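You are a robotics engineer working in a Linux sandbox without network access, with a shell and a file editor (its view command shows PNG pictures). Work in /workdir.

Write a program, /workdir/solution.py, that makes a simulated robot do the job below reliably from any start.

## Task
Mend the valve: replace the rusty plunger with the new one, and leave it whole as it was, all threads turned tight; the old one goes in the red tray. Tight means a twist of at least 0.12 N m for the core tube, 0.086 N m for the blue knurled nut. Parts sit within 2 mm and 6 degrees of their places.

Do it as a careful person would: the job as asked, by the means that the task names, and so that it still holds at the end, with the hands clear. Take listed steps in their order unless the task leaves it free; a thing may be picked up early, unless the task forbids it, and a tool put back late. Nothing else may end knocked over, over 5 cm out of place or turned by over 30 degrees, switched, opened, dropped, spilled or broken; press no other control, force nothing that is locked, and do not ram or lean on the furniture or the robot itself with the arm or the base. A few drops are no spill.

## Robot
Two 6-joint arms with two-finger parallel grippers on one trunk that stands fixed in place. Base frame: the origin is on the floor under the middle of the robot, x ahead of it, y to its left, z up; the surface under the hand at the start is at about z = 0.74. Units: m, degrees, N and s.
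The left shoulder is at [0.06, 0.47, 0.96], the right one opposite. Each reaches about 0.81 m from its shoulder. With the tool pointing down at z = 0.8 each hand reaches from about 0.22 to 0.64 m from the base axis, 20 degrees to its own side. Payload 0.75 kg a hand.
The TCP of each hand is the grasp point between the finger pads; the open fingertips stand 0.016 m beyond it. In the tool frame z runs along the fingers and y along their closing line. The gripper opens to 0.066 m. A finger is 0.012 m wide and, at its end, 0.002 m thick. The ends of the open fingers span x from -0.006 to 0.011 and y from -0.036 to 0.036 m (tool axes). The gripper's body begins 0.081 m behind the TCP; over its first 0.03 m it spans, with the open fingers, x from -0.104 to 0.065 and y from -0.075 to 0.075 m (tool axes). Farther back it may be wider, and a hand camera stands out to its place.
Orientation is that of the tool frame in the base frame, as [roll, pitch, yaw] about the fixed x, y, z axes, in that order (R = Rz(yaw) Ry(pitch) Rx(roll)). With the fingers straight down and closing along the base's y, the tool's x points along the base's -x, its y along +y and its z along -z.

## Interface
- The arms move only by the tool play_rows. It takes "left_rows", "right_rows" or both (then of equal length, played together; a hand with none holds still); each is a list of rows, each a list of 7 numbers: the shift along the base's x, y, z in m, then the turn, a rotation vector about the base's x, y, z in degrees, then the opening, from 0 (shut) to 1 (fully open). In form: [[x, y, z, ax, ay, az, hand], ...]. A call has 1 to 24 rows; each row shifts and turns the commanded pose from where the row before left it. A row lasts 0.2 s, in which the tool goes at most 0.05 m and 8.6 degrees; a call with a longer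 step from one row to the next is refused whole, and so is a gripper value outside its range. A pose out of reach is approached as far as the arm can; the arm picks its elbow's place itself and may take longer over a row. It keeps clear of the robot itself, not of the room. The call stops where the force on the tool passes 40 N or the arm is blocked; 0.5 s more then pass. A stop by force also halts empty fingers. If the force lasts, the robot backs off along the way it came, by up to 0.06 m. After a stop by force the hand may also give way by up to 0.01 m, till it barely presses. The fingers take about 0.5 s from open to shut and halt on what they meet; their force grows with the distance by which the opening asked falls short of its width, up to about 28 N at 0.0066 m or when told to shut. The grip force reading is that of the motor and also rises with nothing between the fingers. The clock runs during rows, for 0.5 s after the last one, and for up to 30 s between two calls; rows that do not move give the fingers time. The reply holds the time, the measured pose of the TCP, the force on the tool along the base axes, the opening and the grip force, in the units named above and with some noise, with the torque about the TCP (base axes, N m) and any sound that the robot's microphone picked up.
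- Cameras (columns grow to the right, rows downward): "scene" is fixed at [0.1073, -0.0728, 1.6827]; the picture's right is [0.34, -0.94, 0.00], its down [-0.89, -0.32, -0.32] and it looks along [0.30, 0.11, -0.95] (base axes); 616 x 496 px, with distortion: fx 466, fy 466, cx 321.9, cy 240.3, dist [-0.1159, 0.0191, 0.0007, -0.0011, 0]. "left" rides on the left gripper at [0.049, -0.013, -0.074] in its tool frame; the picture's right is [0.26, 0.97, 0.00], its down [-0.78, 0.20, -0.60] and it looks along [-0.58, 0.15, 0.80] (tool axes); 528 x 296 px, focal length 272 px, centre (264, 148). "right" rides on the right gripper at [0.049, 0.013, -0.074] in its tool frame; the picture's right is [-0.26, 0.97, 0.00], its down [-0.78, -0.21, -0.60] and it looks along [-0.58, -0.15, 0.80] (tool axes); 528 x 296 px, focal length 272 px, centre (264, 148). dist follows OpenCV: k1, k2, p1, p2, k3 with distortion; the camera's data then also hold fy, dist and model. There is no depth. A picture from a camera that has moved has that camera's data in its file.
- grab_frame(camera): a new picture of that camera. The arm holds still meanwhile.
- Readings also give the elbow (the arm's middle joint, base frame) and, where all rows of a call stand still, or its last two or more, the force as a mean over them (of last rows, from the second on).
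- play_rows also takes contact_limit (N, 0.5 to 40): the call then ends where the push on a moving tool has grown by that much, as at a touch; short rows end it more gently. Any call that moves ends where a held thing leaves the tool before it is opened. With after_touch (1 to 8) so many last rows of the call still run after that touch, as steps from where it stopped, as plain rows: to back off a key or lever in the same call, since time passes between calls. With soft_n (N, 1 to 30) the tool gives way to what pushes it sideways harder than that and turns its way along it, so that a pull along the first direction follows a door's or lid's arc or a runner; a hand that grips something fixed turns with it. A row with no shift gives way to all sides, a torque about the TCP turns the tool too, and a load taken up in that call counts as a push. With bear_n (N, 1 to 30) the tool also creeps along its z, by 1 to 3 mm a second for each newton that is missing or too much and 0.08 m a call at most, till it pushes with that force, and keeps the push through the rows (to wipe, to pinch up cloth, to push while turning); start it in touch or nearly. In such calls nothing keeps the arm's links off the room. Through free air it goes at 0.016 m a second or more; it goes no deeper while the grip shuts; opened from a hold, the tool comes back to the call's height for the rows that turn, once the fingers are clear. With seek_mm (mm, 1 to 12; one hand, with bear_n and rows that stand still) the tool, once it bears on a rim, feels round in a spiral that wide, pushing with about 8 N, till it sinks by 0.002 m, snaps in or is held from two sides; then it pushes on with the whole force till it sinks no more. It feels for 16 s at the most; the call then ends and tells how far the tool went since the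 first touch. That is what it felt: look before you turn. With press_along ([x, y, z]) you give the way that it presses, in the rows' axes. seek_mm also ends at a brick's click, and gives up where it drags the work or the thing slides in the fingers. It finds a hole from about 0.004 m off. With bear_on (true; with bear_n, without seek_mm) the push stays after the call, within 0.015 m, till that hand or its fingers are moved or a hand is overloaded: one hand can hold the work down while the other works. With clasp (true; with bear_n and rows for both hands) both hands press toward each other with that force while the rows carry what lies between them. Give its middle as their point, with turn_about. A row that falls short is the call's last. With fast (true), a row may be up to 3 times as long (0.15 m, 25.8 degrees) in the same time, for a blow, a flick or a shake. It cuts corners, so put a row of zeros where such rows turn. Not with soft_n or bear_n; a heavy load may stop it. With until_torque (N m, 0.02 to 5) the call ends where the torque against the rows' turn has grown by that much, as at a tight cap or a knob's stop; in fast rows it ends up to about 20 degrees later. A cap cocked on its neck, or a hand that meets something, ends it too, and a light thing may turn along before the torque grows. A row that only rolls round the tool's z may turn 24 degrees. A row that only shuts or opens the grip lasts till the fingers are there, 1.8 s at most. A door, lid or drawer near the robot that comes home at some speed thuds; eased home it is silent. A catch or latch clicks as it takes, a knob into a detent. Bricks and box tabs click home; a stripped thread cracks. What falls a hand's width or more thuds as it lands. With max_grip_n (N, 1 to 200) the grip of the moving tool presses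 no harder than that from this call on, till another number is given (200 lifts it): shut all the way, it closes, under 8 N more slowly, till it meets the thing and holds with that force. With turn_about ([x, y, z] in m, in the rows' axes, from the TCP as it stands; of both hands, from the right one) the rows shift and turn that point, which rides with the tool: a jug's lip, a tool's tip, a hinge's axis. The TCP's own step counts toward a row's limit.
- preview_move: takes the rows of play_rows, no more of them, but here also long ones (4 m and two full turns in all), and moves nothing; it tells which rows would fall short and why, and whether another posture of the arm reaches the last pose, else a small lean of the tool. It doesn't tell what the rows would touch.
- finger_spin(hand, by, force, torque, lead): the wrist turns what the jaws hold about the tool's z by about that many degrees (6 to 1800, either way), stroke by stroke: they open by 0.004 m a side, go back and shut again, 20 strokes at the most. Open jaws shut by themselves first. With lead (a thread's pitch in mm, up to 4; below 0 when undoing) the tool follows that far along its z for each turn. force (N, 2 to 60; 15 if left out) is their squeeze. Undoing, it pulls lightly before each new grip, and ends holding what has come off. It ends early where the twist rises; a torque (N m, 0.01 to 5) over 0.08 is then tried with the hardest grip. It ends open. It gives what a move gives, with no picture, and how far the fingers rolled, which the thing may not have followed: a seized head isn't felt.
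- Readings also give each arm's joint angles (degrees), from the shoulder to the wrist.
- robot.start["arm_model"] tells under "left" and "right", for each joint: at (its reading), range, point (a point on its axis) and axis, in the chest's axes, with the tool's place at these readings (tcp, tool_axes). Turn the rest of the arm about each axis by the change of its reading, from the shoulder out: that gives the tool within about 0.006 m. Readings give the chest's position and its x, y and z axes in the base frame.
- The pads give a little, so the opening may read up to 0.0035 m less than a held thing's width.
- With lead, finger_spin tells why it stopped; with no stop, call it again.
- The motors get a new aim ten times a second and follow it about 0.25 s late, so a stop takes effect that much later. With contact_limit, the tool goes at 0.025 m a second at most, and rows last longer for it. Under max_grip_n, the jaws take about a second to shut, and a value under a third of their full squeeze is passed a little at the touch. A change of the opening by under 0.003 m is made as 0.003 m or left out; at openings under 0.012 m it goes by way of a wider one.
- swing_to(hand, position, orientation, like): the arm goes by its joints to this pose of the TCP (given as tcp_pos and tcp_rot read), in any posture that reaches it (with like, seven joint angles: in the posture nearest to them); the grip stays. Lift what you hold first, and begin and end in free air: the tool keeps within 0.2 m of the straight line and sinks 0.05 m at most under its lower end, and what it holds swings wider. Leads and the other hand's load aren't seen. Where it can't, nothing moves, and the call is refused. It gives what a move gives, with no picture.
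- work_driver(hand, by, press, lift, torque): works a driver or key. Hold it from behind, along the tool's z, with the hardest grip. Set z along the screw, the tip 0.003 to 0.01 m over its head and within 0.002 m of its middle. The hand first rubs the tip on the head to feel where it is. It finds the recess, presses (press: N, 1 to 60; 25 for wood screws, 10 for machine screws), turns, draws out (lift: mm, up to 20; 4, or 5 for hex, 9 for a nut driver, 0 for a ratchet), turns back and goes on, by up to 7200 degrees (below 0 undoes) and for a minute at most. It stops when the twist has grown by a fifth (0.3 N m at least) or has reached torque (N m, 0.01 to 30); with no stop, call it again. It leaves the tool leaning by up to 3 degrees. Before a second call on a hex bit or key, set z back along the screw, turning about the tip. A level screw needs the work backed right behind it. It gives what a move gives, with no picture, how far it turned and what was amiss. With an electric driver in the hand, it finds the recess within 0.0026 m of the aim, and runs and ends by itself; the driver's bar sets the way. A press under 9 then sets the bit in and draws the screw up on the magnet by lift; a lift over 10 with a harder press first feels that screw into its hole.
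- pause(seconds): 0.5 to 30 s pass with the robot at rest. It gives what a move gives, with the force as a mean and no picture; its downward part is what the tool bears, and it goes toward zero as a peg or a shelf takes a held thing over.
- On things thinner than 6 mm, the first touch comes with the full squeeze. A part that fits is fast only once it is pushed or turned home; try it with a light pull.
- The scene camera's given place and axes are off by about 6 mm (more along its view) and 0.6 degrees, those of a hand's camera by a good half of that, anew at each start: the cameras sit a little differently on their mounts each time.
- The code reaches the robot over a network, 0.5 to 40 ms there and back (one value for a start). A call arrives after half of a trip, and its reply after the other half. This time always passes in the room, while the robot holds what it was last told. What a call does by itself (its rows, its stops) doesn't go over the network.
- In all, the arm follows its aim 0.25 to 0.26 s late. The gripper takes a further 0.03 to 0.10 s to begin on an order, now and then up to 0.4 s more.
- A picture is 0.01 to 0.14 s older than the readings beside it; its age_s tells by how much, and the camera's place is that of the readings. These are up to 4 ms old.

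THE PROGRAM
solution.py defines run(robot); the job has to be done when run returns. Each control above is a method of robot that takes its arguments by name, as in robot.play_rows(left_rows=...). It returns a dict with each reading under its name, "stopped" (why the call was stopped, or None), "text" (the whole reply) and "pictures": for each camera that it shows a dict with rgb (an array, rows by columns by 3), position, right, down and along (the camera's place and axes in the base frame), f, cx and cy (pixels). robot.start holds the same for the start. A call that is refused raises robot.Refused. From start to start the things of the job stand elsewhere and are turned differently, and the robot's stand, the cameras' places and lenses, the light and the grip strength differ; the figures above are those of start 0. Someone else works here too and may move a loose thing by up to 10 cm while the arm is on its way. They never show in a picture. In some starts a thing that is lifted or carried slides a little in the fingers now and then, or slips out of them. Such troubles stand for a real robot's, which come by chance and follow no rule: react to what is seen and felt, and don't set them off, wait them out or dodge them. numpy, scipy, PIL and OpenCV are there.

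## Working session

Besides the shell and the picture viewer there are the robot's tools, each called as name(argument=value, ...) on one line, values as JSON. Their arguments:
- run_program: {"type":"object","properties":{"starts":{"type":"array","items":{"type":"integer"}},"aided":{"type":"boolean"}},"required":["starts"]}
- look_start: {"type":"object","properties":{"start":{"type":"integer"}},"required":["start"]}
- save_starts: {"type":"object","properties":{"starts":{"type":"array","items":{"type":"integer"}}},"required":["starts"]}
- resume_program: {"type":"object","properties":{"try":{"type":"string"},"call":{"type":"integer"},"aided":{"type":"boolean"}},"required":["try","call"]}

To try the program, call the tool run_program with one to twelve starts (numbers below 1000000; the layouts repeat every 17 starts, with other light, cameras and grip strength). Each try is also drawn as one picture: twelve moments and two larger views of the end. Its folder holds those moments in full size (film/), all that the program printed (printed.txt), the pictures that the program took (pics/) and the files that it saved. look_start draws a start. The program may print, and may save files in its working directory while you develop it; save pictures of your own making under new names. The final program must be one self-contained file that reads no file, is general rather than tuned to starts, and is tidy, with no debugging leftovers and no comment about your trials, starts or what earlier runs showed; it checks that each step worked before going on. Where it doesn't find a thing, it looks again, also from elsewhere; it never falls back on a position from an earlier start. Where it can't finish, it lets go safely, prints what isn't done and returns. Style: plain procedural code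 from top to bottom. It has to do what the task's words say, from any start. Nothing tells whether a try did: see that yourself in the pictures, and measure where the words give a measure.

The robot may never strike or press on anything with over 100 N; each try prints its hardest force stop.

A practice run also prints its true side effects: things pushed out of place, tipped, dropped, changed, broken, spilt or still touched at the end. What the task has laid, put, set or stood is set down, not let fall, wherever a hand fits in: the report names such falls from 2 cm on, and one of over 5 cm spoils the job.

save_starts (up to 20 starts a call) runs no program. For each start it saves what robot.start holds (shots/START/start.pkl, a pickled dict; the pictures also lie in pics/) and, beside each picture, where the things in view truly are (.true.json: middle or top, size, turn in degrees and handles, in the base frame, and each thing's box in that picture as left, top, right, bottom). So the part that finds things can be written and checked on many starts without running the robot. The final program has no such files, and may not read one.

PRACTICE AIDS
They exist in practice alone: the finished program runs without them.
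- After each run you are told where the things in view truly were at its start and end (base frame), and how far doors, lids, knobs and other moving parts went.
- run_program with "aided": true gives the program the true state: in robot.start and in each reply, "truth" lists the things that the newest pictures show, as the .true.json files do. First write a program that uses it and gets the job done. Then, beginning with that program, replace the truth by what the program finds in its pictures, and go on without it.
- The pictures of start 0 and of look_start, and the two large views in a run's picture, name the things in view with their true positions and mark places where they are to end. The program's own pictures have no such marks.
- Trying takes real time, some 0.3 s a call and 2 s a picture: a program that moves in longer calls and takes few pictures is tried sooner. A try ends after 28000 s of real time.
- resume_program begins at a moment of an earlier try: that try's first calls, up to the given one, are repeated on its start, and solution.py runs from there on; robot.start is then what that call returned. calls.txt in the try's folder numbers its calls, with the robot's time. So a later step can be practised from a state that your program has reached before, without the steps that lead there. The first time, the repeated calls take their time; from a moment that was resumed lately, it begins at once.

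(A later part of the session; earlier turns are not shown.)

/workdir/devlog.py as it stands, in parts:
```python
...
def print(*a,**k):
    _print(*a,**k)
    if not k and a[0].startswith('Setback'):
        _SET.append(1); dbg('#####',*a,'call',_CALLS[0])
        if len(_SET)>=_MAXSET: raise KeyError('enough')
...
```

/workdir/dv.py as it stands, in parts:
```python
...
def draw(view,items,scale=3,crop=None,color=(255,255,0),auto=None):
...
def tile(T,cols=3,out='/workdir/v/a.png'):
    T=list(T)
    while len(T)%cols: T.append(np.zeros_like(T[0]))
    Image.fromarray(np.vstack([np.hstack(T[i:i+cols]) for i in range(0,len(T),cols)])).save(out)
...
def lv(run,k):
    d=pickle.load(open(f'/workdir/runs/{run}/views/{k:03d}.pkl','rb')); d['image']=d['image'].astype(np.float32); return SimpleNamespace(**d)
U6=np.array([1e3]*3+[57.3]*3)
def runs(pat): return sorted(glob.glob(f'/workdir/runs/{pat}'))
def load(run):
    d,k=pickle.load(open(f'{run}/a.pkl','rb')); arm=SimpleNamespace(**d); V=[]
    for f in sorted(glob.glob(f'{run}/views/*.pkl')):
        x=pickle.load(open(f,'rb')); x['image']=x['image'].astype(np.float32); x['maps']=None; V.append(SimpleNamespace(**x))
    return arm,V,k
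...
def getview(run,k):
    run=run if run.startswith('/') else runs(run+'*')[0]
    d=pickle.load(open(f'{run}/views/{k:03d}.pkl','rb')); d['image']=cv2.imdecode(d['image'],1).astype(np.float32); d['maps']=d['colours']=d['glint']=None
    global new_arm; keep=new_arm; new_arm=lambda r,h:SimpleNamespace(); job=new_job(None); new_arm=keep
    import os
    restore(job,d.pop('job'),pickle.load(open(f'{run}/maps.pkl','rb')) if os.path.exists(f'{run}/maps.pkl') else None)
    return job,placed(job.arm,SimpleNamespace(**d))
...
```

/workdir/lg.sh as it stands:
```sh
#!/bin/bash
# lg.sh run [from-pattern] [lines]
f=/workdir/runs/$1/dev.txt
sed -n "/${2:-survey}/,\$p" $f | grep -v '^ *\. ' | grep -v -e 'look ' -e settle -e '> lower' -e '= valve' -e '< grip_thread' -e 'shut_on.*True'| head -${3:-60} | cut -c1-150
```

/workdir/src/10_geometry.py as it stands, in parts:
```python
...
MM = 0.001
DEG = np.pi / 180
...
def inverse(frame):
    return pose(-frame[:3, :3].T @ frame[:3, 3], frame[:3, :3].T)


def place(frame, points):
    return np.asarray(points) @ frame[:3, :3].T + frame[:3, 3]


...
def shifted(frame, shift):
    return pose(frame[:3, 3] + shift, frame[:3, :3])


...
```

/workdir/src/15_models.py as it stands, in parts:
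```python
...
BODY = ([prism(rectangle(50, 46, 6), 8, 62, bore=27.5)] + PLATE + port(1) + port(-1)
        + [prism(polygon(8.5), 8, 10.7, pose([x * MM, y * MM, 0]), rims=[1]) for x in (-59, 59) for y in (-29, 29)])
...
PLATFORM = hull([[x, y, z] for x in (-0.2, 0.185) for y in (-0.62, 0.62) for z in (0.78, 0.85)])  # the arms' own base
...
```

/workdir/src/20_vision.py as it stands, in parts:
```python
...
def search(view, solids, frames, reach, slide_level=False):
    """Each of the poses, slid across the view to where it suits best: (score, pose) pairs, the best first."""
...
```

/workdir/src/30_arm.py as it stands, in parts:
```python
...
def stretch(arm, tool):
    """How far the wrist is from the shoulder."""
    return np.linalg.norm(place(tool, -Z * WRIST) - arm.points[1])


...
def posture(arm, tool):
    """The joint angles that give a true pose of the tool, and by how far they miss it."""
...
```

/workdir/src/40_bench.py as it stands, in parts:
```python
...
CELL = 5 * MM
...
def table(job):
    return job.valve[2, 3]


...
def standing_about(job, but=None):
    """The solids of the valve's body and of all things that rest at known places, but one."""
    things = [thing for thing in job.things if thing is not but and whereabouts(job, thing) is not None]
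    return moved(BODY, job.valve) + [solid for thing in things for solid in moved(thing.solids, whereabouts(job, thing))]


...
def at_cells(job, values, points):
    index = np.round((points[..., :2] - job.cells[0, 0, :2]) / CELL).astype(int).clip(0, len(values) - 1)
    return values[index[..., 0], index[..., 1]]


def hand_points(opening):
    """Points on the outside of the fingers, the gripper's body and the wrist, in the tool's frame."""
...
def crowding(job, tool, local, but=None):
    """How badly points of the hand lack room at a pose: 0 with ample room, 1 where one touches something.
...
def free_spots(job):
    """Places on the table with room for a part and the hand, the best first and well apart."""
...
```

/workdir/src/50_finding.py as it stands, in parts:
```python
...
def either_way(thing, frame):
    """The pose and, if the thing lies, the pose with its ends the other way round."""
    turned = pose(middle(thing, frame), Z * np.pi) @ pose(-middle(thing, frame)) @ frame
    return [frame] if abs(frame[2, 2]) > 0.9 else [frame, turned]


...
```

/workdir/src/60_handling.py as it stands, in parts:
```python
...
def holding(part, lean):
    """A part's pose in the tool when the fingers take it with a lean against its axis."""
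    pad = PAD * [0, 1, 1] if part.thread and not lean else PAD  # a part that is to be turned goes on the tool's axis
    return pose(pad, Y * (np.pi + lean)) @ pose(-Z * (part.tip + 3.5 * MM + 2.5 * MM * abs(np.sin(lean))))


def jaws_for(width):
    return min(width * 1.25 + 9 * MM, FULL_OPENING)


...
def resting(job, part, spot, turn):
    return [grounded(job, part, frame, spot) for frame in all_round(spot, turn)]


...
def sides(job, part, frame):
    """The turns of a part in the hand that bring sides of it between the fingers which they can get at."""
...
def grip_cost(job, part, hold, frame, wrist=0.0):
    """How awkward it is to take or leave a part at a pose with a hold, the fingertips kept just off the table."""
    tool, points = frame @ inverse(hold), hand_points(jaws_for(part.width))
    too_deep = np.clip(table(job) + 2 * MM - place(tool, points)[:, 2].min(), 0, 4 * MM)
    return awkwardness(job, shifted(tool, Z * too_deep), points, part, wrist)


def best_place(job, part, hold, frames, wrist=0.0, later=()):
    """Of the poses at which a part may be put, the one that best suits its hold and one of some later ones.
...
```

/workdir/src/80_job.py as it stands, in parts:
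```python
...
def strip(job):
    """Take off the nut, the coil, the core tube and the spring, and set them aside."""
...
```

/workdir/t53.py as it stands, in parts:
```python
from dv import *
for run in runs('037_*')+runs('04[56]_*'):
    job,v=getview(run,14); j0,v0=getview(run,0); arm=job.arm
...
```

View /workdir/runs/046_start54/film.png

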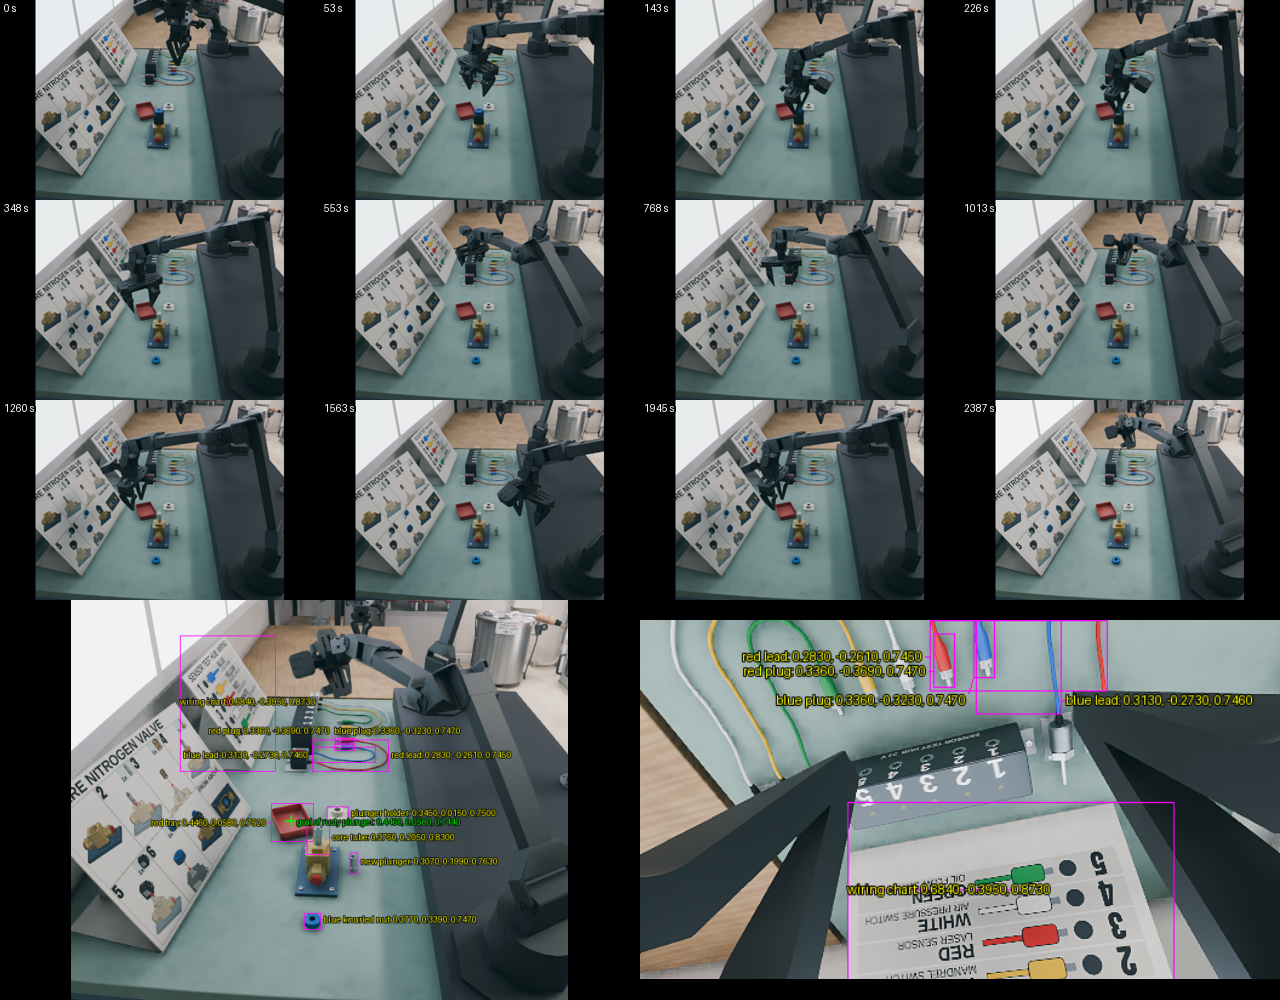

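```bash
cd /workdir && ./lg.sh 046_start55 'induced drop of rusty' 30; grep -n -A40 'induced drop of rusty' runs/046_start55/dev.txt | grep look | head; grep -n -A40 'induced drop of rusty' runs/046_start64/dev.txt | grep look | head -5;  grep -B3 'induced drop of rusty' runs/046_start{55,64}/dev.txt | cut -c1-170 | grep '\. '
```

```text
! discard induced drop of rusty plunger in discard
##### Setback: induced drop of rusty plunger in discard call 453
> free_hand  call 453
> discard  call 457
  > hunt rusty plunger call 457
    > recognise rusty plunger call 470
      = leads rusty plunger -> fit 0.17 m0.01 n142 <[388.5 197.  739.9] z[  0   0 100] y1>
    < recognise False
    > recognise rusty plunger call 483
      = leads rusty plunger -> fit 0.24 m0.02 n117 <[376.7 172.2 754.4] z[96 28  0] y-160> | fit 0.24 m-0.19 n85 <[619.2 276.  740.1] z[  0   0 100] y
    < recognise False
    > recognise rusty plunger call 497
      = leads rusty plunger -> fit 0.30 m-0.20 n164 <[600.6 351.4 746.5] z[ 99 -11   0] y176> | fit 0.28 m-0.27 n179 <[644.  299.6 740.4] z[  0   0 10
    < recognise False
    > recognise rusty plunger call 511
      = leads rusty plunger -> 
    < recognise False
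    > recognise rusty plunger call 525
      = leads rusty plunger -> 
    < recognise False
    > recognise rusty plunger call 538
      = leads rusty plunger -> fit 0.19 m0.01 n87 <[ 444.5 -194.1  746.6] z[-100   -3    0] y3> | fit 0.43 m-0.15 n72 <[ 500.9 -198.8  746.9] z[-93 -3
    < recognise False
    > recognise rusty plunger call 552
      = leads rusty plunger -> fit 0.32 m0.02 n48 <[ 393.7 -239.7  746.8] z[14 99  0] y90> | fit 0.27 m-0.19 n165 <[611.8 -22.2 747. ] z[  4 100   0] 
    < recognise False
  < hunt False
! discard the rusty plunger is nowhere to be seen
##### Setback: the rusty plunger is nowhere to be seen call 552
> free_hand  call 552
640-    look 54 call 461
643-    look 55 call 464
646-    look 56 call 467
649-    look 57 call 470
655-    look 58 call 474
658-    look 59 call 477
661-    look 60 call 480
664-    look 61 call 483
572-    look 41 call 415
575-    look 42 call 418
578-    look 43 call 421
581-    look 44 call 424
587-    look 45 call 428
runs/046_start55/dev.txt-      .  722.8 [429.8 206.7 842.6] tilt [  7.8 -27.7] q6 -80 F [0.2, 0.7, -3.8] Tz 0.0 op 0.0127 22.8  
runs/046_start55/dev.txt-      .  724.0 [429.5 206.8 845.7] tilt [  7.7 -27.8] q6 -79 F [0.8, 0.0, -2.9] Tz 0.1 op 0.0127 21.5  
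runs/046_start55/dev.txt-  .  725.5 [429.2 206.6 869.5] tilt [  7.6 -27.8] q6 -75 F [-0.8, 0.2, -4.3] Tz 0.0 op 0.0127 21.9  
runs/046_start55/dev.txt:  .  728.9 [438.9 177.7 872.8] tilt [  9.5 -25.9] q6 -60 F [-3.8, 3.0, 0.5] Tz -0.04 op 0.0 17.0 induced drop of rusty plunger in discard 
runs/046_start64/dev.txt-      .  594.1 [382.2 147.4 842. ] tilt [-0.3 -0. ] q6 0 F [2.6, -2.1, -2.8] Tz -0.06 op 0.0125 32.0  
runs/046_start64/dev.txt-      .  595.2 [380.6 148.8 844.3] tilt [-0.9  0.5] q6 0 F [-0.5, 0.7, -2.9] Tz -0.08 op 0.0125 32.1  
runs/046_start64/dev.txt-  .  596.2 [379.6 149.5 868.4] tilt [-0.8  0.5] q6 0 F [0.3, -0.2, -3.3] Tz -0.04 op 0.0125 31.9  
runs/046_start64/dev.txt:  .  599.7 [480.8 102.7 868.8] tilt [-0.3  0.7] q6 -2 F [-2.8, 3.8, 1.4] Tz 0.01 op 0.0 25.3 induced drop of rusty plunger in discard 
```

```bash
cd /workdir && cat > t56.py <<'E'
from dv import *
T=[]
for run,ks in (('046_start55',(54,55,56)),('046_start64',(41,42,43))):
    for k in ks:
        job,v=getview(run,k); T.append(draw(v,[(BODY[:1],job.valve)],scale=4,auto=(420,420)))
    print({n:(t['centre'],t.get('tilt'),t.get('yaw')) for n,t in v.truth.items() if 'rusty' in n}, job.valve[:3,3])
tile(T,3)
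E
python t56.py
```

```text
{'rusty plunger': ([0.416, 0.21, 0.808], 65, -106.0)} [0.43 0.2  0.74]
{'rusty plunger': ([0.368, 0.162, 0.808], 70, -107.0)} [0.38 0.15 0.74]
```

View /workdir/v/a.png

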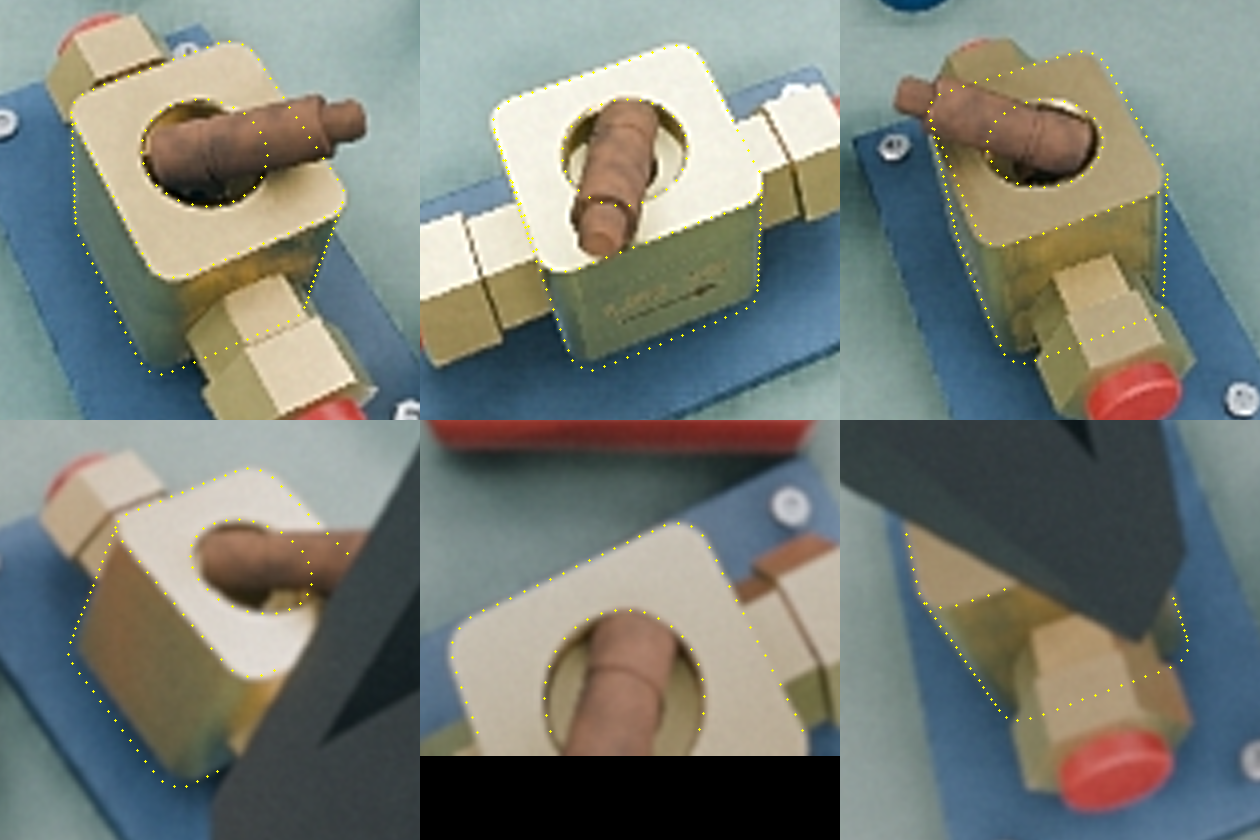

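```bash
cd /workdir && cat runs/046_start58/printed.txt | cut -c1-110; ./lg.sh 046_start58 'induced drop of spring' 400 | grep -e best_hold -e '> shift' -e '> grasp' -e '< grasp' -e '> put_down' -e '####' -e '= leads' -e '> fetch' -e is_clear| head -60 | sed 's/^ *//'
```

```text
Setback: induced drop of nut in park/put_down
Setback: induced drop of coil in strip/park
Setback: induced drop of spring in strip/park
Setback: induced drop of rusty plunger in discard/put_down
Setback: the spring can't be taken the right way
Setback: the spring can't be taken the right way
Setback: the spring can't be taken the right way
Setback: the spring can't be taken the right way
Setback: the spring can't be taken the right way
Setback: the spring can't be taken the right way
The valve is mended.
##### Setback: induced drop of spring in strip/park call 372
= leads spring -> fit 0.78 m0.22 n102 <[295.1 227.7 743.2] z[-67  75   0] y121>
= leads spring -> fit 0.70 m0.29 n119 <[295.2 228.6 743.4] z[-68  73   0] y-44>
= best_hold rusty plunger -> (2.32, <[13.3  0.  39.1] z[-34   0 -94] y32>)
> grasp rusty plunger <[13.3  0.  39.1] z[-34   0 -94] y32> call 402
< grasp <[12.7  0.  38.3] z[-34   0 -94] y32>
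> put_down <[452.9 -48.4 741. ] z[  0   0 100] y105> call 430
##### Setback: induced drop of rusty plunger in discard/put_down call 434
= leads rusty plunger -> fit 0.69 m0.50 n165 <[422.8 -58.5 747.3] z[ 53 -85   0] y123> | fit 0.30 m-0.03 n171 <[409.2 -71.1 741.4] z[  0   0 100
= leads rusty plunger -> fit 0.60 m0.44 n194 <[421.9 -58.  747.5] z[ 53 -85   0] y125> | fit 0.40 m-0.01 n37 <[ 334.4 -360.1  743.9] z[-99  12
= best_hold rusty plunger -> (18.95, <[-24.4   0.    2.2] z[94  0 34] y180>)
> fetch new plunger 0 call 463
= best_hold new plunger 0 -> (2.568, <[ 3.6  0.  40. ] z[   0    0 -100] y180>)
> shift new plunger call 463
= best_hold new plunger -> (2.103, <[-1.3  0.  40. ] z[ 17   0 -98] y180>)
> grasp new plunger <[-1.3  0.  40. ] z[ 17   0 -98] y180> call 463
< grasp <[-0.3  0.1 38.4] z[ 16   0 -99] y180>
= is_clear  -> True
> put_down <[274.8 143.3 737. ] z[  0   0 100] y0> call 486
= leads new plunger -> fit 0.72 m0.35 n220 <[275.6 141.8 737.1] z[  0   0 100] y0> | fit 0.27 m0.13 n33 <[171.4 343.9 743.8] z[  0 100   0] 
= best_hold new plunger 0 -> (0.3303, <[ 3.6  0.  40. ] z[   0    0 -100] y180>)
> grasp new plunger <[ 3.6  0.  40. ] z[   0    0 -100] y180> call 515
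< grasp <[ 3.4 -0.2 39.6] z[   0    0 -100] y180>
> fetch spring 0 call 567
> shift spring call 567
= best_hold spring -> (33.9, <[-3.3  0.  19.4] z[ 71   0 -71] y0>)
= best_hold spring -> (1.371, <[-6.7  0.  10.7] z[98  0 17] y180>)
> grasp spring <[-6.7  0.  10.7] z[98  0 17] y180> call 567
< grasp <[-6.1  0.5 10.3] z[99  0 17] y180>
= is_clear  -> True
> put_down <[519.8 175.3 743.1] z[  0 100   0] y90> call 588
= leads spring -> fit 0.78 m0.37 n118 <[521.5 174.9 742.9] z[ -1 100   0] y86>
> shift spring call 628
= best_hold spring -> (7.666, <[11.8  0.  18.3] z[-82   0 -57] y180>)
= best_hold spring -> (0.5584, <[-6.7  0.  10.7] z[98  0 17] y180>)
> grasp spring <[-6.7  0.  10.7] z[98  0 17] y180> call 628
< grasp <[-6.1 -1.7 10.1] z[99  0 17] y180>
= is_clear  -> True
> put_down <[519.8 175.3 743.1] z[  0 100   0] y90> call 651
= leads spring -> fit 0.74 m0.34 n118 <[517.9 191.7 743.2] z[   1 -100    0] y89>
> shift spring call 690
= best_hold spring -> (33.94, <[11.8  0.  18.3] z[-82   0 -57] y180>)
= best_hold spring -> (0.5651, <[14.1  0.  12.5] z[-100    0    0] y0>)
> grasp spring <[14.1  0.  12.5] z[-100    0    0] y0> call 690
< grasp <[14.5 -1.1 12.5] z[-100    0    2] y0>
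= is_clear  -> True
> put_down <[282.1 181.2 743.1] z[97 26  0] y15> call 713
= leads spring -> fit 0.75 m0.42 n118 <[298.3 184.  743.6] z[-96 -28   0] y-170>
> shift spring call 750
= best_hold spring -> (14.53, <[10.5  0.  19.4] z[-71   0 -71] y180>)
= best_hold spring -> (0.5693, <[-6.7  0.  10.7] z[98  0 17] y180>)
> grasp spring <[-6.7  0.  10.7] z[98  0 17] y180> call 750
< grasp <[-6.5 -0.5 10.5] z[99  0 17] y180>
= is_clear  -> True
> put_down <[519.8 175.3 743.1] z[  0 100   0] y90> call 773
= leads spring -> fit 0.75 m0.37 n118 <[521.1 191.9 743. ] z[   1 -100    0] y88>
> shift spring call 811
= best_hold spring -> (35.17, <[11.8  0.  18.3] z[-82   0 -57] y180>)
= best_hold spring -> (0.5497, <[14.1  0.  12.5] z[-100    0    0] y0>)
> grasp spring <[14.1  0.  12.5] z[-100    0    0] y0> call 811
```

```bash
cd /workdir && cat t50.py; grep -n -A3 -e '> shift spring' runs/046_start58/dev.txt | grep -e best_hold | head -40 | cut -c1-100| awk 'NR%2==1'; grep -n -A8 '> shift spring' runs/046_start58/dev.txt | grep look | head -8;  cat runs/046_start59/printed.txt | cut -c1-110; cat runs/046_start61/printed.txt | cut -c1-110
```

```text
from dv import *
for k in (55,62,69):
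    job,v=getview('045_start38',k)
    if 1:
        part=job.spring; spot=free_spots(job)[0]; pts=hand_points(jaws_for(part.width)); frame=part.pose
        print(k,frame[:3,3]*1e3,frame[:3,2],'spot',spot*1e3)
        for lean in (45,50,55,-35,-40,-45,-50):
            r=[]
            for side in sides(job,part,frame):
                hold=holding(part,lean*DEG)@side; tool=frame@inverse(hold)
                if tool[2,2]>0: continue
                tool=shifted(tool,Z*2*MM); c=np.array([crowding(job,tool,p[None],part) for p in pts]); 
                print('  ',lean,'%.1f %.1f'%(grip_cost(job,part,hold,frame),best_place(job,part,hold,resting(job,part,spot,0*X))[0]),pts[c.argmax()]*1e3,'%.2f'%c.max(),place(tool,pts[c.argmax()])*1e3)
803-        = best_hold spring -> (33.9, <[-3.3  0.  19.4] z[ 71   0 -71] y0>)
887-        = best_hold spring -> (7.666, <[11.8  0.  18.3] z[-82   0 -57] y180>)
971-        = best_hold spring -> (33.94, <[11.8  0.  18.3] z[-82   0 -57] y180>)
1051-        = best_hold spring -> (14.53, <[10.5  0.  19.4] z[-71   0 -71] y180>)
1135-        = best_hold spring -> (35.17, <[11.8  0.  18.3] z[-82   0 -57] y180>)
1223-        = best_hold spring -> (14.58, <[10.5  0.  19.4] z[-71   0 -71] y180>)
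1301-        = best_hold spring -> (34.32, <[11.8  0.  18.3] z[-82   0 -57] y180>)
1381-        = best_hold spring -> (14.61, <[10.5  0.  19.4] z[-71   0 -71] y180>)
1463-        = best_hold spring -> (35.72, <[11.8  0.  18.3] z[-82   0 -57] y180>)
1541-        = best_hold spring -> (14.51, <[10.5  0.  19.4] z[-71   0 -71] y180>)
1632-        = best_hold spring -> (9.364, <[11.8  0.  18.3] z[-82   0 -57] y180>)
1713-        = best_hold spring -> (7.669, <[11.8  0.  18.3] z[-82   0 -57] y180>)
1801-        = best_hold spring -> (35.34, <[11.8  0.  18.3] z[-82   0 -57] y180>)
1880-        = best_hold spring -> (14.47, <[10.5  0.  19.4] z[-71   0 -71] y180>)
1959-        = best_hold spring -> (35.49, <[11.8  0.  18.3] z[-82   0 -57] y180>)
2051-        = best_hold spring -> (14.63, <[10.5  0.  19.4] z[-71   0 -71] y180>)
2134-        = best_hold spring -> (35.15, <[11.8  0.  18.3] z[-82   0 -57] y180>)
2217-        = best_hold spring -> (14.53, <[10.5  0.  19.4] z[-71   0 -71] y180>)
2293-        = best_hold spring -> (7.673, <[11.8  0.  18.3] z[-82   0 -57] y180>)
2377-        = best_hold spring -> (7.663, <[11.8  0.  18.3] z[-82   0 -57] y180>)
809-            look 77 call 570
894-            look 84 call 633
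978-            look 91 call 695
1058-            look 98 call 754
1142-            look 105 call 816
1228-            look 112 call 872
1308-            look 119 call 930
1388-            look 126 call 989
Setback: induced drop of coil in park/put_down
Setback: induced drop of spring in strip/park
Setback: the spring can't be taken the right way
Setback: the spring met something on its way down
Setback: the spring met something on its way down
Setback: the spring met something on its way down
Setback: the spring met something on its way down
Setback: the spring met something on its way down
Setback: the spring met something on its way down
Setback: the spring met something on its way down
Setback: the spring met something on its way down
Setback: the spring met something on its way down
Setback: the spring met something on its way down
Setback: the spring met something on its way down
Setback: induced drop of nut in strip/park
Setback: induced drop of core tube in strip/park
Setback: induced drop of spring in strip/park
Setback: the spring is not where it was
Setback: the fingers met something on their way down to the spring
Setback: the fingers met something on their way down to the core tube
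Setback: the fingers met something on their way down to the core tube
Setback: the fingers met something on their way down to the core tube
Setback: the fingers met something on their way down to the core tube
Setback: the fingers met something on their way down to the core tube
Setback: the fingers met something on their way down to the core tube
Setback: the fingers met something on their way down to the core tube
Setback: the fingers met something on their way down to the core tube
Setback: the fingers met something on their way down to the core tube
```

```bash
cd /workdir && cat > t57.py <<'E'
from dv import *
def mapimg(job,marks=(),S=5):
    im=np.where(job.bare[...,None],np.array([200,220,200]),np.array([90,90,90])).astype(np.uint8)
    im=cv2.resize(im,None,fx=S,fy=S,interpolation=cv2.INTER_NEAREST)
    P=lambda p:((np.atleast_2d(p)[:,:2]-job.cells[0,0,:2])/CELL*S+S/2)[:,::-1].astype(np.int32)
    for s in standing_about(job)+[PLATFORM]: cv2.polylines(im,[cv2.convexHull(P(s.corners))],True,(0,0,200),1)
    cv2.circle(im,tuple(P(job.arm.points[1])[0].tolist()),6,(0,0,0),-1)
    for p,c in marks:
        for q in P(p): cv2.circle(im,tuple(q.tolist()),3,c,-1)
    return np.ascontiguousarray(im[::-1,::-1])
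def why(job,part,hold,frame):
    tool,pts=frame@inverse(hold),hand_points(jaws_for(part.width)); tool=shifted(tool,Z*np.clip(table(job)+2*MM-place(tool,pts)[:,2].min(),0,4*MM))
    j,miss=posture(job.arm,tool); c=np.array([crowding(job,tool,p[None],part) for p in pts]); p=place(tool,pts[c.argmax()])
    return '%.1f [q %s miss %.0f str %.0f crowd %.2f at %s h%.0f cl%.0f]'%(grip_cost(job,part,hold,frame),(j/DEG).round(),miss*1e3,stretch(job.arm,tool)*1e3,c.max(),(pts[c.argmax()]*1e3).round(),(p[2]-table(job))*1e3,at_cells(job,job.into_clutter,p)*1e3)
if __name__=='__main__':
  for k in (77,84,91,98):
    job,v=getview('046_start58',k); part=job.spring; frame=part.pose; spots=free_spots(job)
    print(k,frame[:3,3]*1e3,frame[:3,2]); 
    for f in either_way(part,frame):
      for lean in (50,55,-35,-40):
        for side in sides(job,part,f):
            hold=holding(part,lean*DEG)@side
            if (f@inverse(hold))[2,2]<0: print('   ',lean,why(job,part,hold,f))
    if k==77:
      print(np.degrees(job.arm.limits).T)
      for s in spots:
        for lean in (50,55,-35,-40):
            hold=holding(part,lean*DEG); c,fr=best_place(job,part,hold,resting(job,part,s,0*X)); print('  put',s[:2]*1e3,lean,why(job,part,hold,fr))
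      Image.fromarray(mapimg(job,[(np.array(spots),(255,0,0))])).save('v/a.png')
E
python t57.py
```

```text
77 [295.16 228.59 743.44] [-0.68  0.73 -0.  ]
    50 39.8 [q [ 45.  25. 154.  -2. -39. 175.] miss 17 str 195 crowd 2.36 at [-83. -75. -81.] h24 cl40]
    55 38.6 [q [  45.   22.  151.   -2.  -29. -175.] miss 16 str 206 crowd 2.38 at [-83. -75. -81.] h35 cl45]
    -35 37.2 [q [ 44.  38. 157.  -2. -70.  -1.] miss 0 str 179 crowd 2.42 at [ 65.  75. -81.] h11 cl40]
    -40 35.4 [q [ 45.  32. 156.  -2. -58.  -0.] miss 0 str 183 crowd 2.40 at [ 65.  75. -81.] h21 cl40]
    50 4.7 [q [46. 47. 89. -1. 84. -1.] miss 0 str 473 crowd 1.08 at [-104.  -50. -111.] h33 cl-193]
    55 4.3 [q [46. 44. 93. -0. 78. -1.] miss 0 str 458 crowd 1.03 at [-104.  -25.  -81.] h23 cl-210]
    -35 9.8 [q [ 46.  57.  77.  -1. 102. 179.] miss 0 str 510 crowd 0.97 at [ 65. -75. -81.] h11 cl-130]
    -40 9.1 [q [ 46.  53.  81.  -1.  96. 179.] miss 0 str 497 crowd 0.88 at [ 65. -75. -81.] h21 cl-130]
[[-175. -104.    2. -175. -105. -175.]
 [ 175.   70.  178.  175.  126.  175.]]
  put [274.84 143.31] 50 1.2 [q [  34.   35.  128.   94.   47. -157.] miss 0 str 317 crowd 0.29 at [  45.  -19. -230.] h134 cl25]
  put [274.84 143.31] 55 2.1 [q [  31.   40.  118.   76.   58. -154.] miss 0 str 360 crowd 0.56 at [ 65.  50. -81.] h13 cl-120]
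  put [274.84 143.31] -35 0.7 [q [ 40.  29. 127.  78.  32.  44.] miss 0 str 324 crowd 0.35 at [ 65.  75. -81.] h121 cl-168]
  put [274.84 143.31] -40 0.5 [q [ 37.  31. 127.  85.  37.  35.] miss 0 str 320 crowd 0.28 at [-104.   75. -111.] h35 cl-15]
  put [519.84 183.31] 50 5.0 [q [ 49.  59.  68. -54.  70. 121.] miss 0 str 534 crowd 1.05 at [ 23.  12. -54.] h38 cl-144]
  put [519.84 183.31] 55 4.9 [q [  39.   43.  111. -140.   32.  160.] miss 0 str 390 crowd 1.01 at [ 23.   0. -81.] h48 cl-125]
  put [519.84 183.31] -35 3.2 [q [ 45.  49.  81. -46.  50. -75.] miss 0 str 497 crowd 0.83 at [-104.    0. -111.] h49 cl-196]
  put [519.84 183.31] -40 5.1 [q [ 42.  42. 100. -78.  26. -69.] miss 0 str 433 crowd 1.02 at [-104.    0.  -81.] h12 cl-150]
  put [519.84 233.31] 50 4.8 [q [ 42.  43. 104. -90.  40. 135.] miss 0 str 419 crowd 1.01 at [ 23.   0. -81.] h55 cl-120]
  put [519.84 233.31] 55 4.6 [q [  39.   42.  113. -122.   38.  154.] miss 0 str 383 crowd 0.98 at [ 23. -25. -81.] h48 cl-125]
  put [519.84 233.31] -35 3.6 [q [ 38.  41. 100. -60.  32. -76.] miss 0 str 435 crowd 0.89 at [-41.   0. -81.] h61 cl-125]
  put [519.84 233.31] -40 4.3 [q [ 42.  45.  92. -59.  46. -64.] miss 0 str 460 crowd 1.00 at [-20. -25. -81.] h66 cl-115]
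  put [274.84 -36.69] 50 6.1 [q [  58.   43.  105.  117.   27. -142.] miss 0 str 414 crowd 1.11 at [ 23.  75. -81.] h55 cl-173]
  put [274.84 -36.69] 55 5.7 [q [  57.   44.  107.  126.   33. -151.] miss 0 str 407 crowd 1.11 at [ 23.  75. -81.] h48 cl-176]
  put [274.84 -36.69] -35 7.0 [q [61. 41. 98. 61. 19. 95.] miss 0 str 440 crowd 1.11 at [-62. -75. -81.] h49 cl-186]
  put [274.84 -36.69] -40 6.8 [q [ 60.  41. 101.  86.  19.  70.] miss 0 str 429 crowd 1.11 at [-41. -75. -81.] h53 cl-179]
  put [359.84 263.31] 50 1.6 [q [ 60.  39. 114. -58.  61. 150.] miss 0 str 377 crowd 0.45 at [ 65. -75. -81.] h23 cl-200]
  put [359.84 263.31] 55 3.5 [q [ 56.  50.  92. -39.  83. 152.] miss 0 str 460 crowd 0.82 at [  65.  -50. -111.] h31 cl-211]
  put [359.84 263.31] -35 2.0 [q [ 54.  33. 117. -49.  48. -41.] miss 0 str 365 crowd 0.68 at [-104.  -75. -111.] h49 cl-135]
  put [359.84 263.31] -40 2.3 [q [ 56.  29. 132. -86.  37. -29.] miss 0 str 298 crowd 0.73 at [-104.  -75. -111.] h35 cl-53]
  put [259.84  93.31] 50 2.0 [q [  40.   39.  115.   78.   50. -146.] miss 0 str 374 crowd 0.56 at [ 65.  50. -81.] h23 cl-170]
  put [259.84  93.31] 55 2.1 [q [  39.   41.  115.   81.   55. -151.] miss 0 str 376 crowd 0.58 at [ 65.  50. -81.] h13 cl-170]
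  put [259.84  93.31] -35 1.8 [q [ 46.  34. 114.  62.  39.  53.] miss 0 str 377 crowd 0.62 at [-104.  -25.  -81.] h24 cl-130]
  put [259.84  93.31] -40 2.3 [q [ 46.  33. 123.  88.  34.  40.] miss 0 str 342 crowd 0.73 at [ 65.  75. -81.] h121 cl-196]
84 [521.53 174.92 742.9 ] [-0.01  1.    0.  ]
    50 9.4 [q [18. 49. 85. 56. 48. 68.] miss 0 str 486 crowd 1.51 at [-104.   75. -111.] h33 cl20]
    55 5.6 [q [19. 48. 84. 48. 47. 76.] miss 0 str 489 crowd 1.14 at [-104.   75. -111.] h47 cl15]
    -35 25.1 [q [  14.   53.   86.   74.   56. -129.] miss 0 str 482 crowd 2.47 at [  45.  -19. -230.] h113 cl80]
    -40 14.6 [q [  15.   51.   86.   68.   52. -123.] miss 0 str 483 crowd 1.86 at [  45.  -19. -230.] h132 cl70]
    50 38.5 [q [ 43.  70.  16. -30. 107. -50.] miss 115 str 632 crowd 0.82 at [-104.   75.  -81.] h10 cl-5]
    55 33.1 [q [ 42.  70.  18. -26. 105. -50.] miss 100 str 622 crowd 0.79 at [-104.   75.  -81.] h23 cl-5]
    -35 52.5 [q [ 45.  70.  16. -41. 113. 129.] miss 144 str 659 crowd 1.13 at [ 23.  42. -54.] h31 cl-125]
    -40 46.4 [q [ 45.  70.  16. -37. 112. 129.] miss 133 str 649 crowd 0.90 at [ 23.  42. -54.] h36 cl-125]
91 [517.88 191.7  743.24] [ 0.01 -1.   -0.  ]
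    50 38.2 [q [ 43.  70.  17. -30. 108. -50.] miss 112 str 630 crowd 0.92 at [-26. -42. -54.] h40 cl-130]
    55 31.9 [q [ 42.  70.  18. -26. 105. -50.] miss 96 str 619 crowd 0.80 at [-20. -35. -36.] h34 cl-121]
    -35 51.2 [q [ 46.  70.  16. -41. 114. 129.] miss 143 str 656 crowd 1.07 at [ 23.  42. -54.] h31 cl-130]
    -40 46.5 [q [ 45.  70.  16. -37. 112. 129.] miss 132 str 646 crowd 1.02 at [ 23.  42. -54.] h36 cl-130]
    50 9.4 [q [18. 48. 86. 56. 47. 68.] miss 0 str 482 crowd 1.51 at [-104.  -75. -111.] h33 cl20]
    55 5.6 [q [19. 48. 85. 49. 46. 75.] miss 0 str 485 crowd 1.14 at [-104.  -75. -111.] h47 cl15]
    -35 25.2 [q [  14.   52.   87.   74.   55. -130.] miss 0 str 478 crowd 2.47 at [  45.   19. -230.] h113 cl80]
    -40 14.6 [q [  15.   50.   87.   69.   52. -124.] miss 0 str 479 crowd 1.87 at [  45.   19. -230.] h132 cl70]
98 [298.33 183.99 743.56] [-0.96 -0.28  0.  ]
    50 14.5 [q [ 74.  33. 122. -64.  46. -36.] miss 0 str 345 crowd 1.89 at [ -41.  -75. -111.] h74 cl-124]
    55 15.9 [q [ 71.  31. 122. -59.  42. -42.] miss 0 str 344 crowd 1.98 at [ -62.  -75. -111.] h71 cl-134]
    -35 14.4 [q [ 79.  40. 120. -72.  59. 156.] miss 0 str 354 crowd 1.84 at [  45.   19. -150.] h67 cl-192]
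    -40 18.6 [q [ 77.  37. 121. -70.  55. 153.] miss 0 str 349 crowd 2.11 at [  45.  -19. -150.] h81 cl-204]
    50 5.3 [q [34. 44. 96. 32. 71. 31.] miss 0 str 446 crowd 1.13 at [-104.    0.  -81.] h10 cl-110]
    55 3.4 [q [36. 41. 99. 29. 66. 33.] miss 0 str 436 crowd 0.90 at [-104.  -75.  -81.] h23 cl-159]
    -35 3.7 [q [  31.   51.   89.   37.   85. -152.] miss 0 str 473 crowd 0.86 at [  45.   19. -150.] h67 cl-125]
    -40 3.3 [q [  32.   48.   92.   35.   80. -151.] miss 0 str 463 crowd 0.79 at [  65.   75. -111.] h40 cl-169]
```

View /workdir/v/a.png

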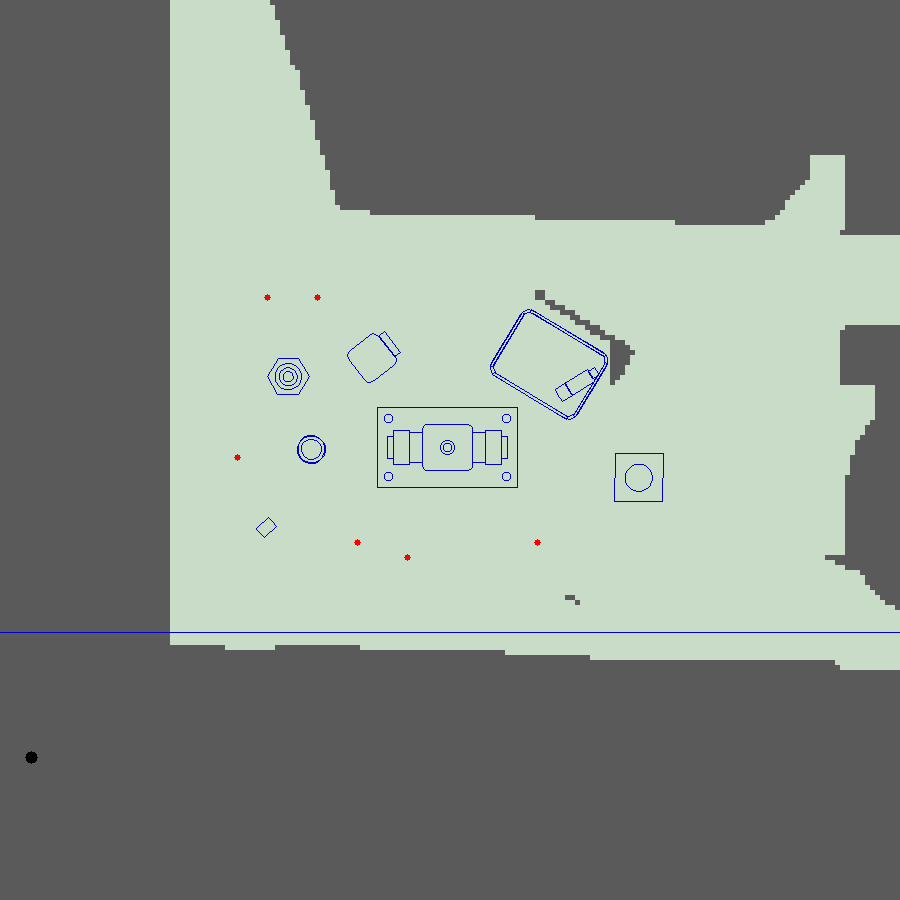

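```bash
cd /workdir && cat > t58.py <<'E'
from t57 import *
seen={}
for run in runs('04[56]_*')+runs('037_*'):
    n=int(run.split('start')[1])%17
    if n in seen: continue
    ks=[k for k in range(20,min(60,len(glob.glob(run+'/views/*')))) if 'discard' in pickle.load(open(f'{run}/views/{k:03d}.pkl','rb'))['stack']]
    if not ks: continue
    job,v=getview(run,ks[0]); im=mapimg(job,[(np.array(free_spots(job)),(255,0,0))],S=2)[40:310]
    cv2.putText(im,str(n),(5,20),0,.7,(255,255,0),2); seen[n]=im
tile([seen[n] for n in sorted(seen)],4)
E
python t58.py
```

```text
(no output)
```

View /workdir/v/a.png

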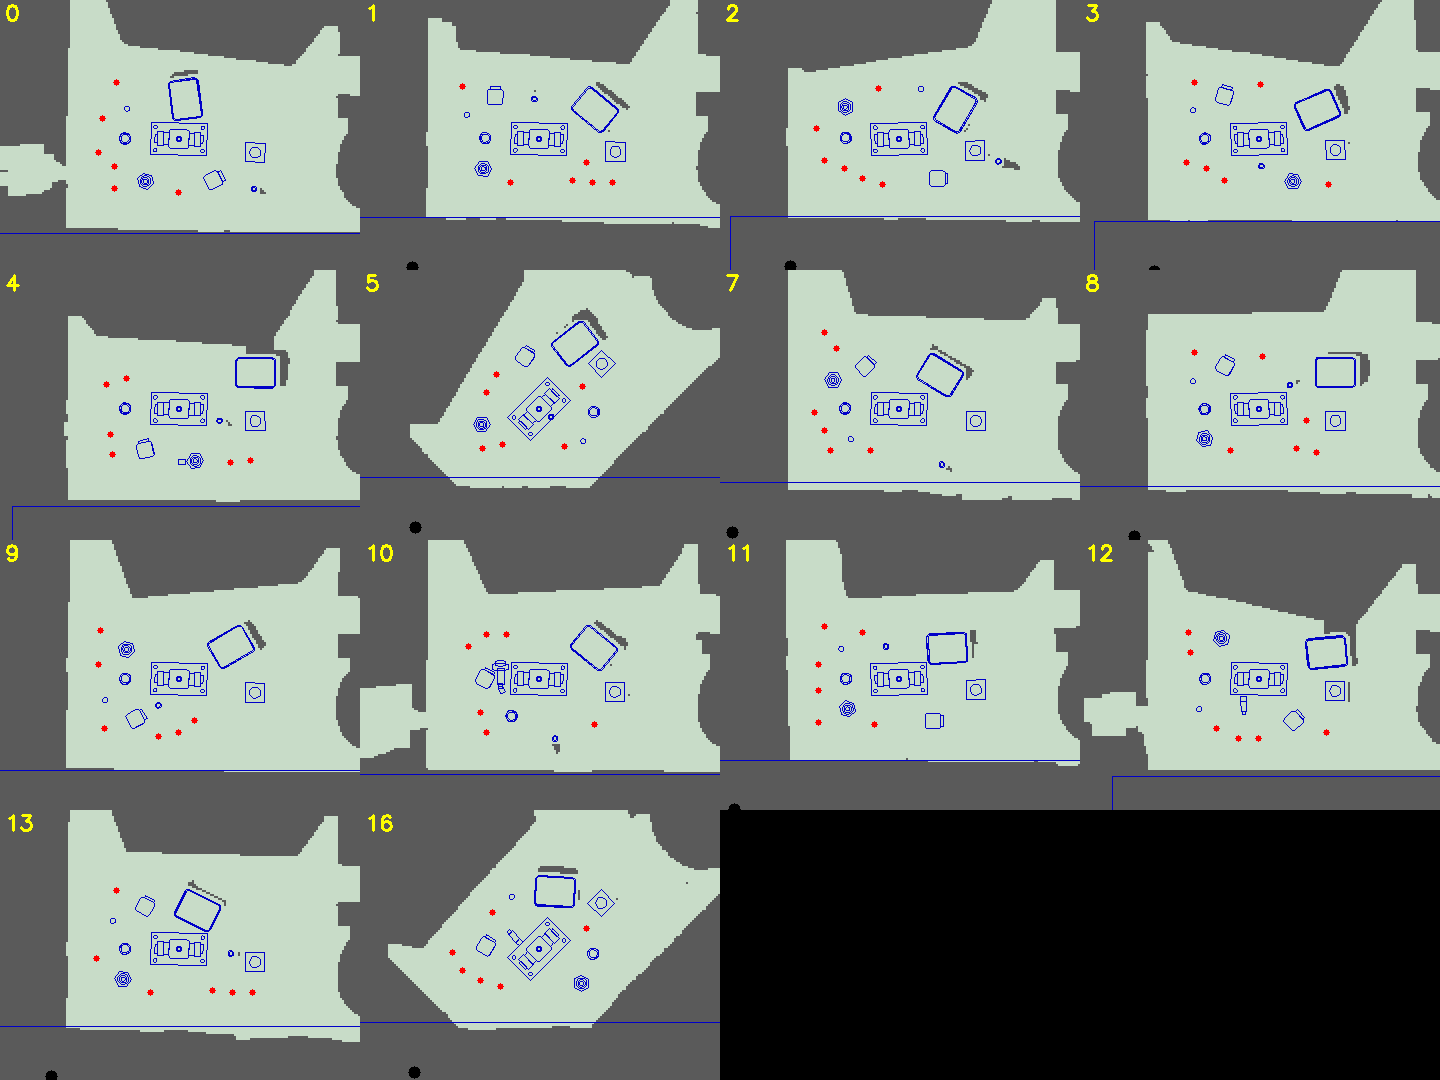

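```bash
cd /workdir && for r in runs/0[2-4]*; do [ -f $r/dev.txt ] || continue; python - $r <<'E'
import sys,re
L=open(sys.argv[1]+'/dev.txt').read().split('\n'); held=None
for i,l in enumerate(L):
    m=re.search(r'> (grasp|grip_thread) (nut|coil|core tube|spring|rusty plunger|new plunger)',l)
    if m: held=m.group(2)
    if l.strip().startswith('.') and 'held thing left' in l:
        print(sys.argv[1][5:],held,[x.strip().split()[1] for x in L[i+1:i+8] if x.strip().startswith('!')],l.strip()[3:45])
E
done; ls runs | cut -c1-3 | uniq -c | tr '\n' ' '
```

```text
033_start3 nut ['put_down', 'park', 'strip'] 317.1 [387.2 344.6 792. ] q6 2 F [1.4, 0.8
035_start14 coil ['insert', 'refit', 'rebuild'] 1163.0 [310.3 299.6 918.2] q6 20 F [1.2, -
035_start16 new plunger ['park', 'shift', 'fetch', 'refit', 'rebuild'] 663.0 [282.3 264.6 850.4] q6 37 F [-0.6, 0
036_start0 nut ['unscrew', 'strip'] 198.2 [425.   91.5 904. ] tilt [-0.6  0.1]
036_start15 nut ['put_down', 'park', 'strip'] 280.1 [380.2 288.8 788.8] tilt [ 0.7 -0.1]
036_start9 coil ['put_down', 'park', 'strip'] 391.8 [275.4 137.6 904.2] tilt [ 0.7 -0.8]
037_start16 new plunger ['park', 'shift', 'fetch', 'refit', 'rebuild'] 1376.2 [286.6   5.7 850.6] tilt [-4.8 -8.1
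037_start29 nut ['put_down', 'park', 'strip'] 269.6 [431.  387.8 790.5] tilt [ 0.8 -0.5]
045_start34 spring ['lower', 'put_down', 'park', 'strip'] 527.2 [497.3 221.3 782.3] tilt [-0.4  0.2]
045_start34 core tube ['insert', 'refit', 'rebuild'] 857.4 [316.3 175.1 896.2] tilt [ 0.2 -0.3]
045_start38 spring ['park', 'shift', 'fetch', 'refit', 'rebuild'] 1494.6 [371.1 373.7 862.7] tilt [0.9 0.1] 
045_start41 core tube ['park', 'strip'] 508.4 [369.9  52.5 885.5] tilt [ 0.3 -0.6]
045_start41 spring ['put_down', 'park', 'strip'] 683.6 [296.4 182.2 787. ] tilt [-0.1  0. ]
046_start52 coil ['park', 'strip'] 338.2 [445.3 262.5 907.6] tilt [-0.3  0.4]
046_start52 coil ['insert', 'refit', 'rebuild'] 1966.6 [309.4 288.2 909.2] tilt [ 0.7 -0.1
046_start52 coil ['insert', 'refit', 'rebuild'] 2064.9 [307.9 287.9 891.4] tilt [ 0.1 -0. 
046_start56 core tube ['free_hand'] 484.5 [320.1 303.4 791.5] tilt [ 1.4 -0.2]
046_start62 core tube ['insert', 'refit', 'rebuild'] 873.1 [310.8 190.3 899.4] tilt [0.1 0.4] q
      1 002       3 003       1 004       1 005       1 006       1 007       1 008       1 009       1 010       1 011       1 012       1 013       4 014       1 015       1 016       1 017       1 018       1 019       1 020       1 021       1 022       1 023       1 024       1 025       1 026       1 027       1 028       6 029       6 030       1 031       2 032       2 033       2 034       6 035      12 036      12 037       1 038       1 039       1 040       1 041       1 042       1 043       2 044      12 045      12 046 
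```

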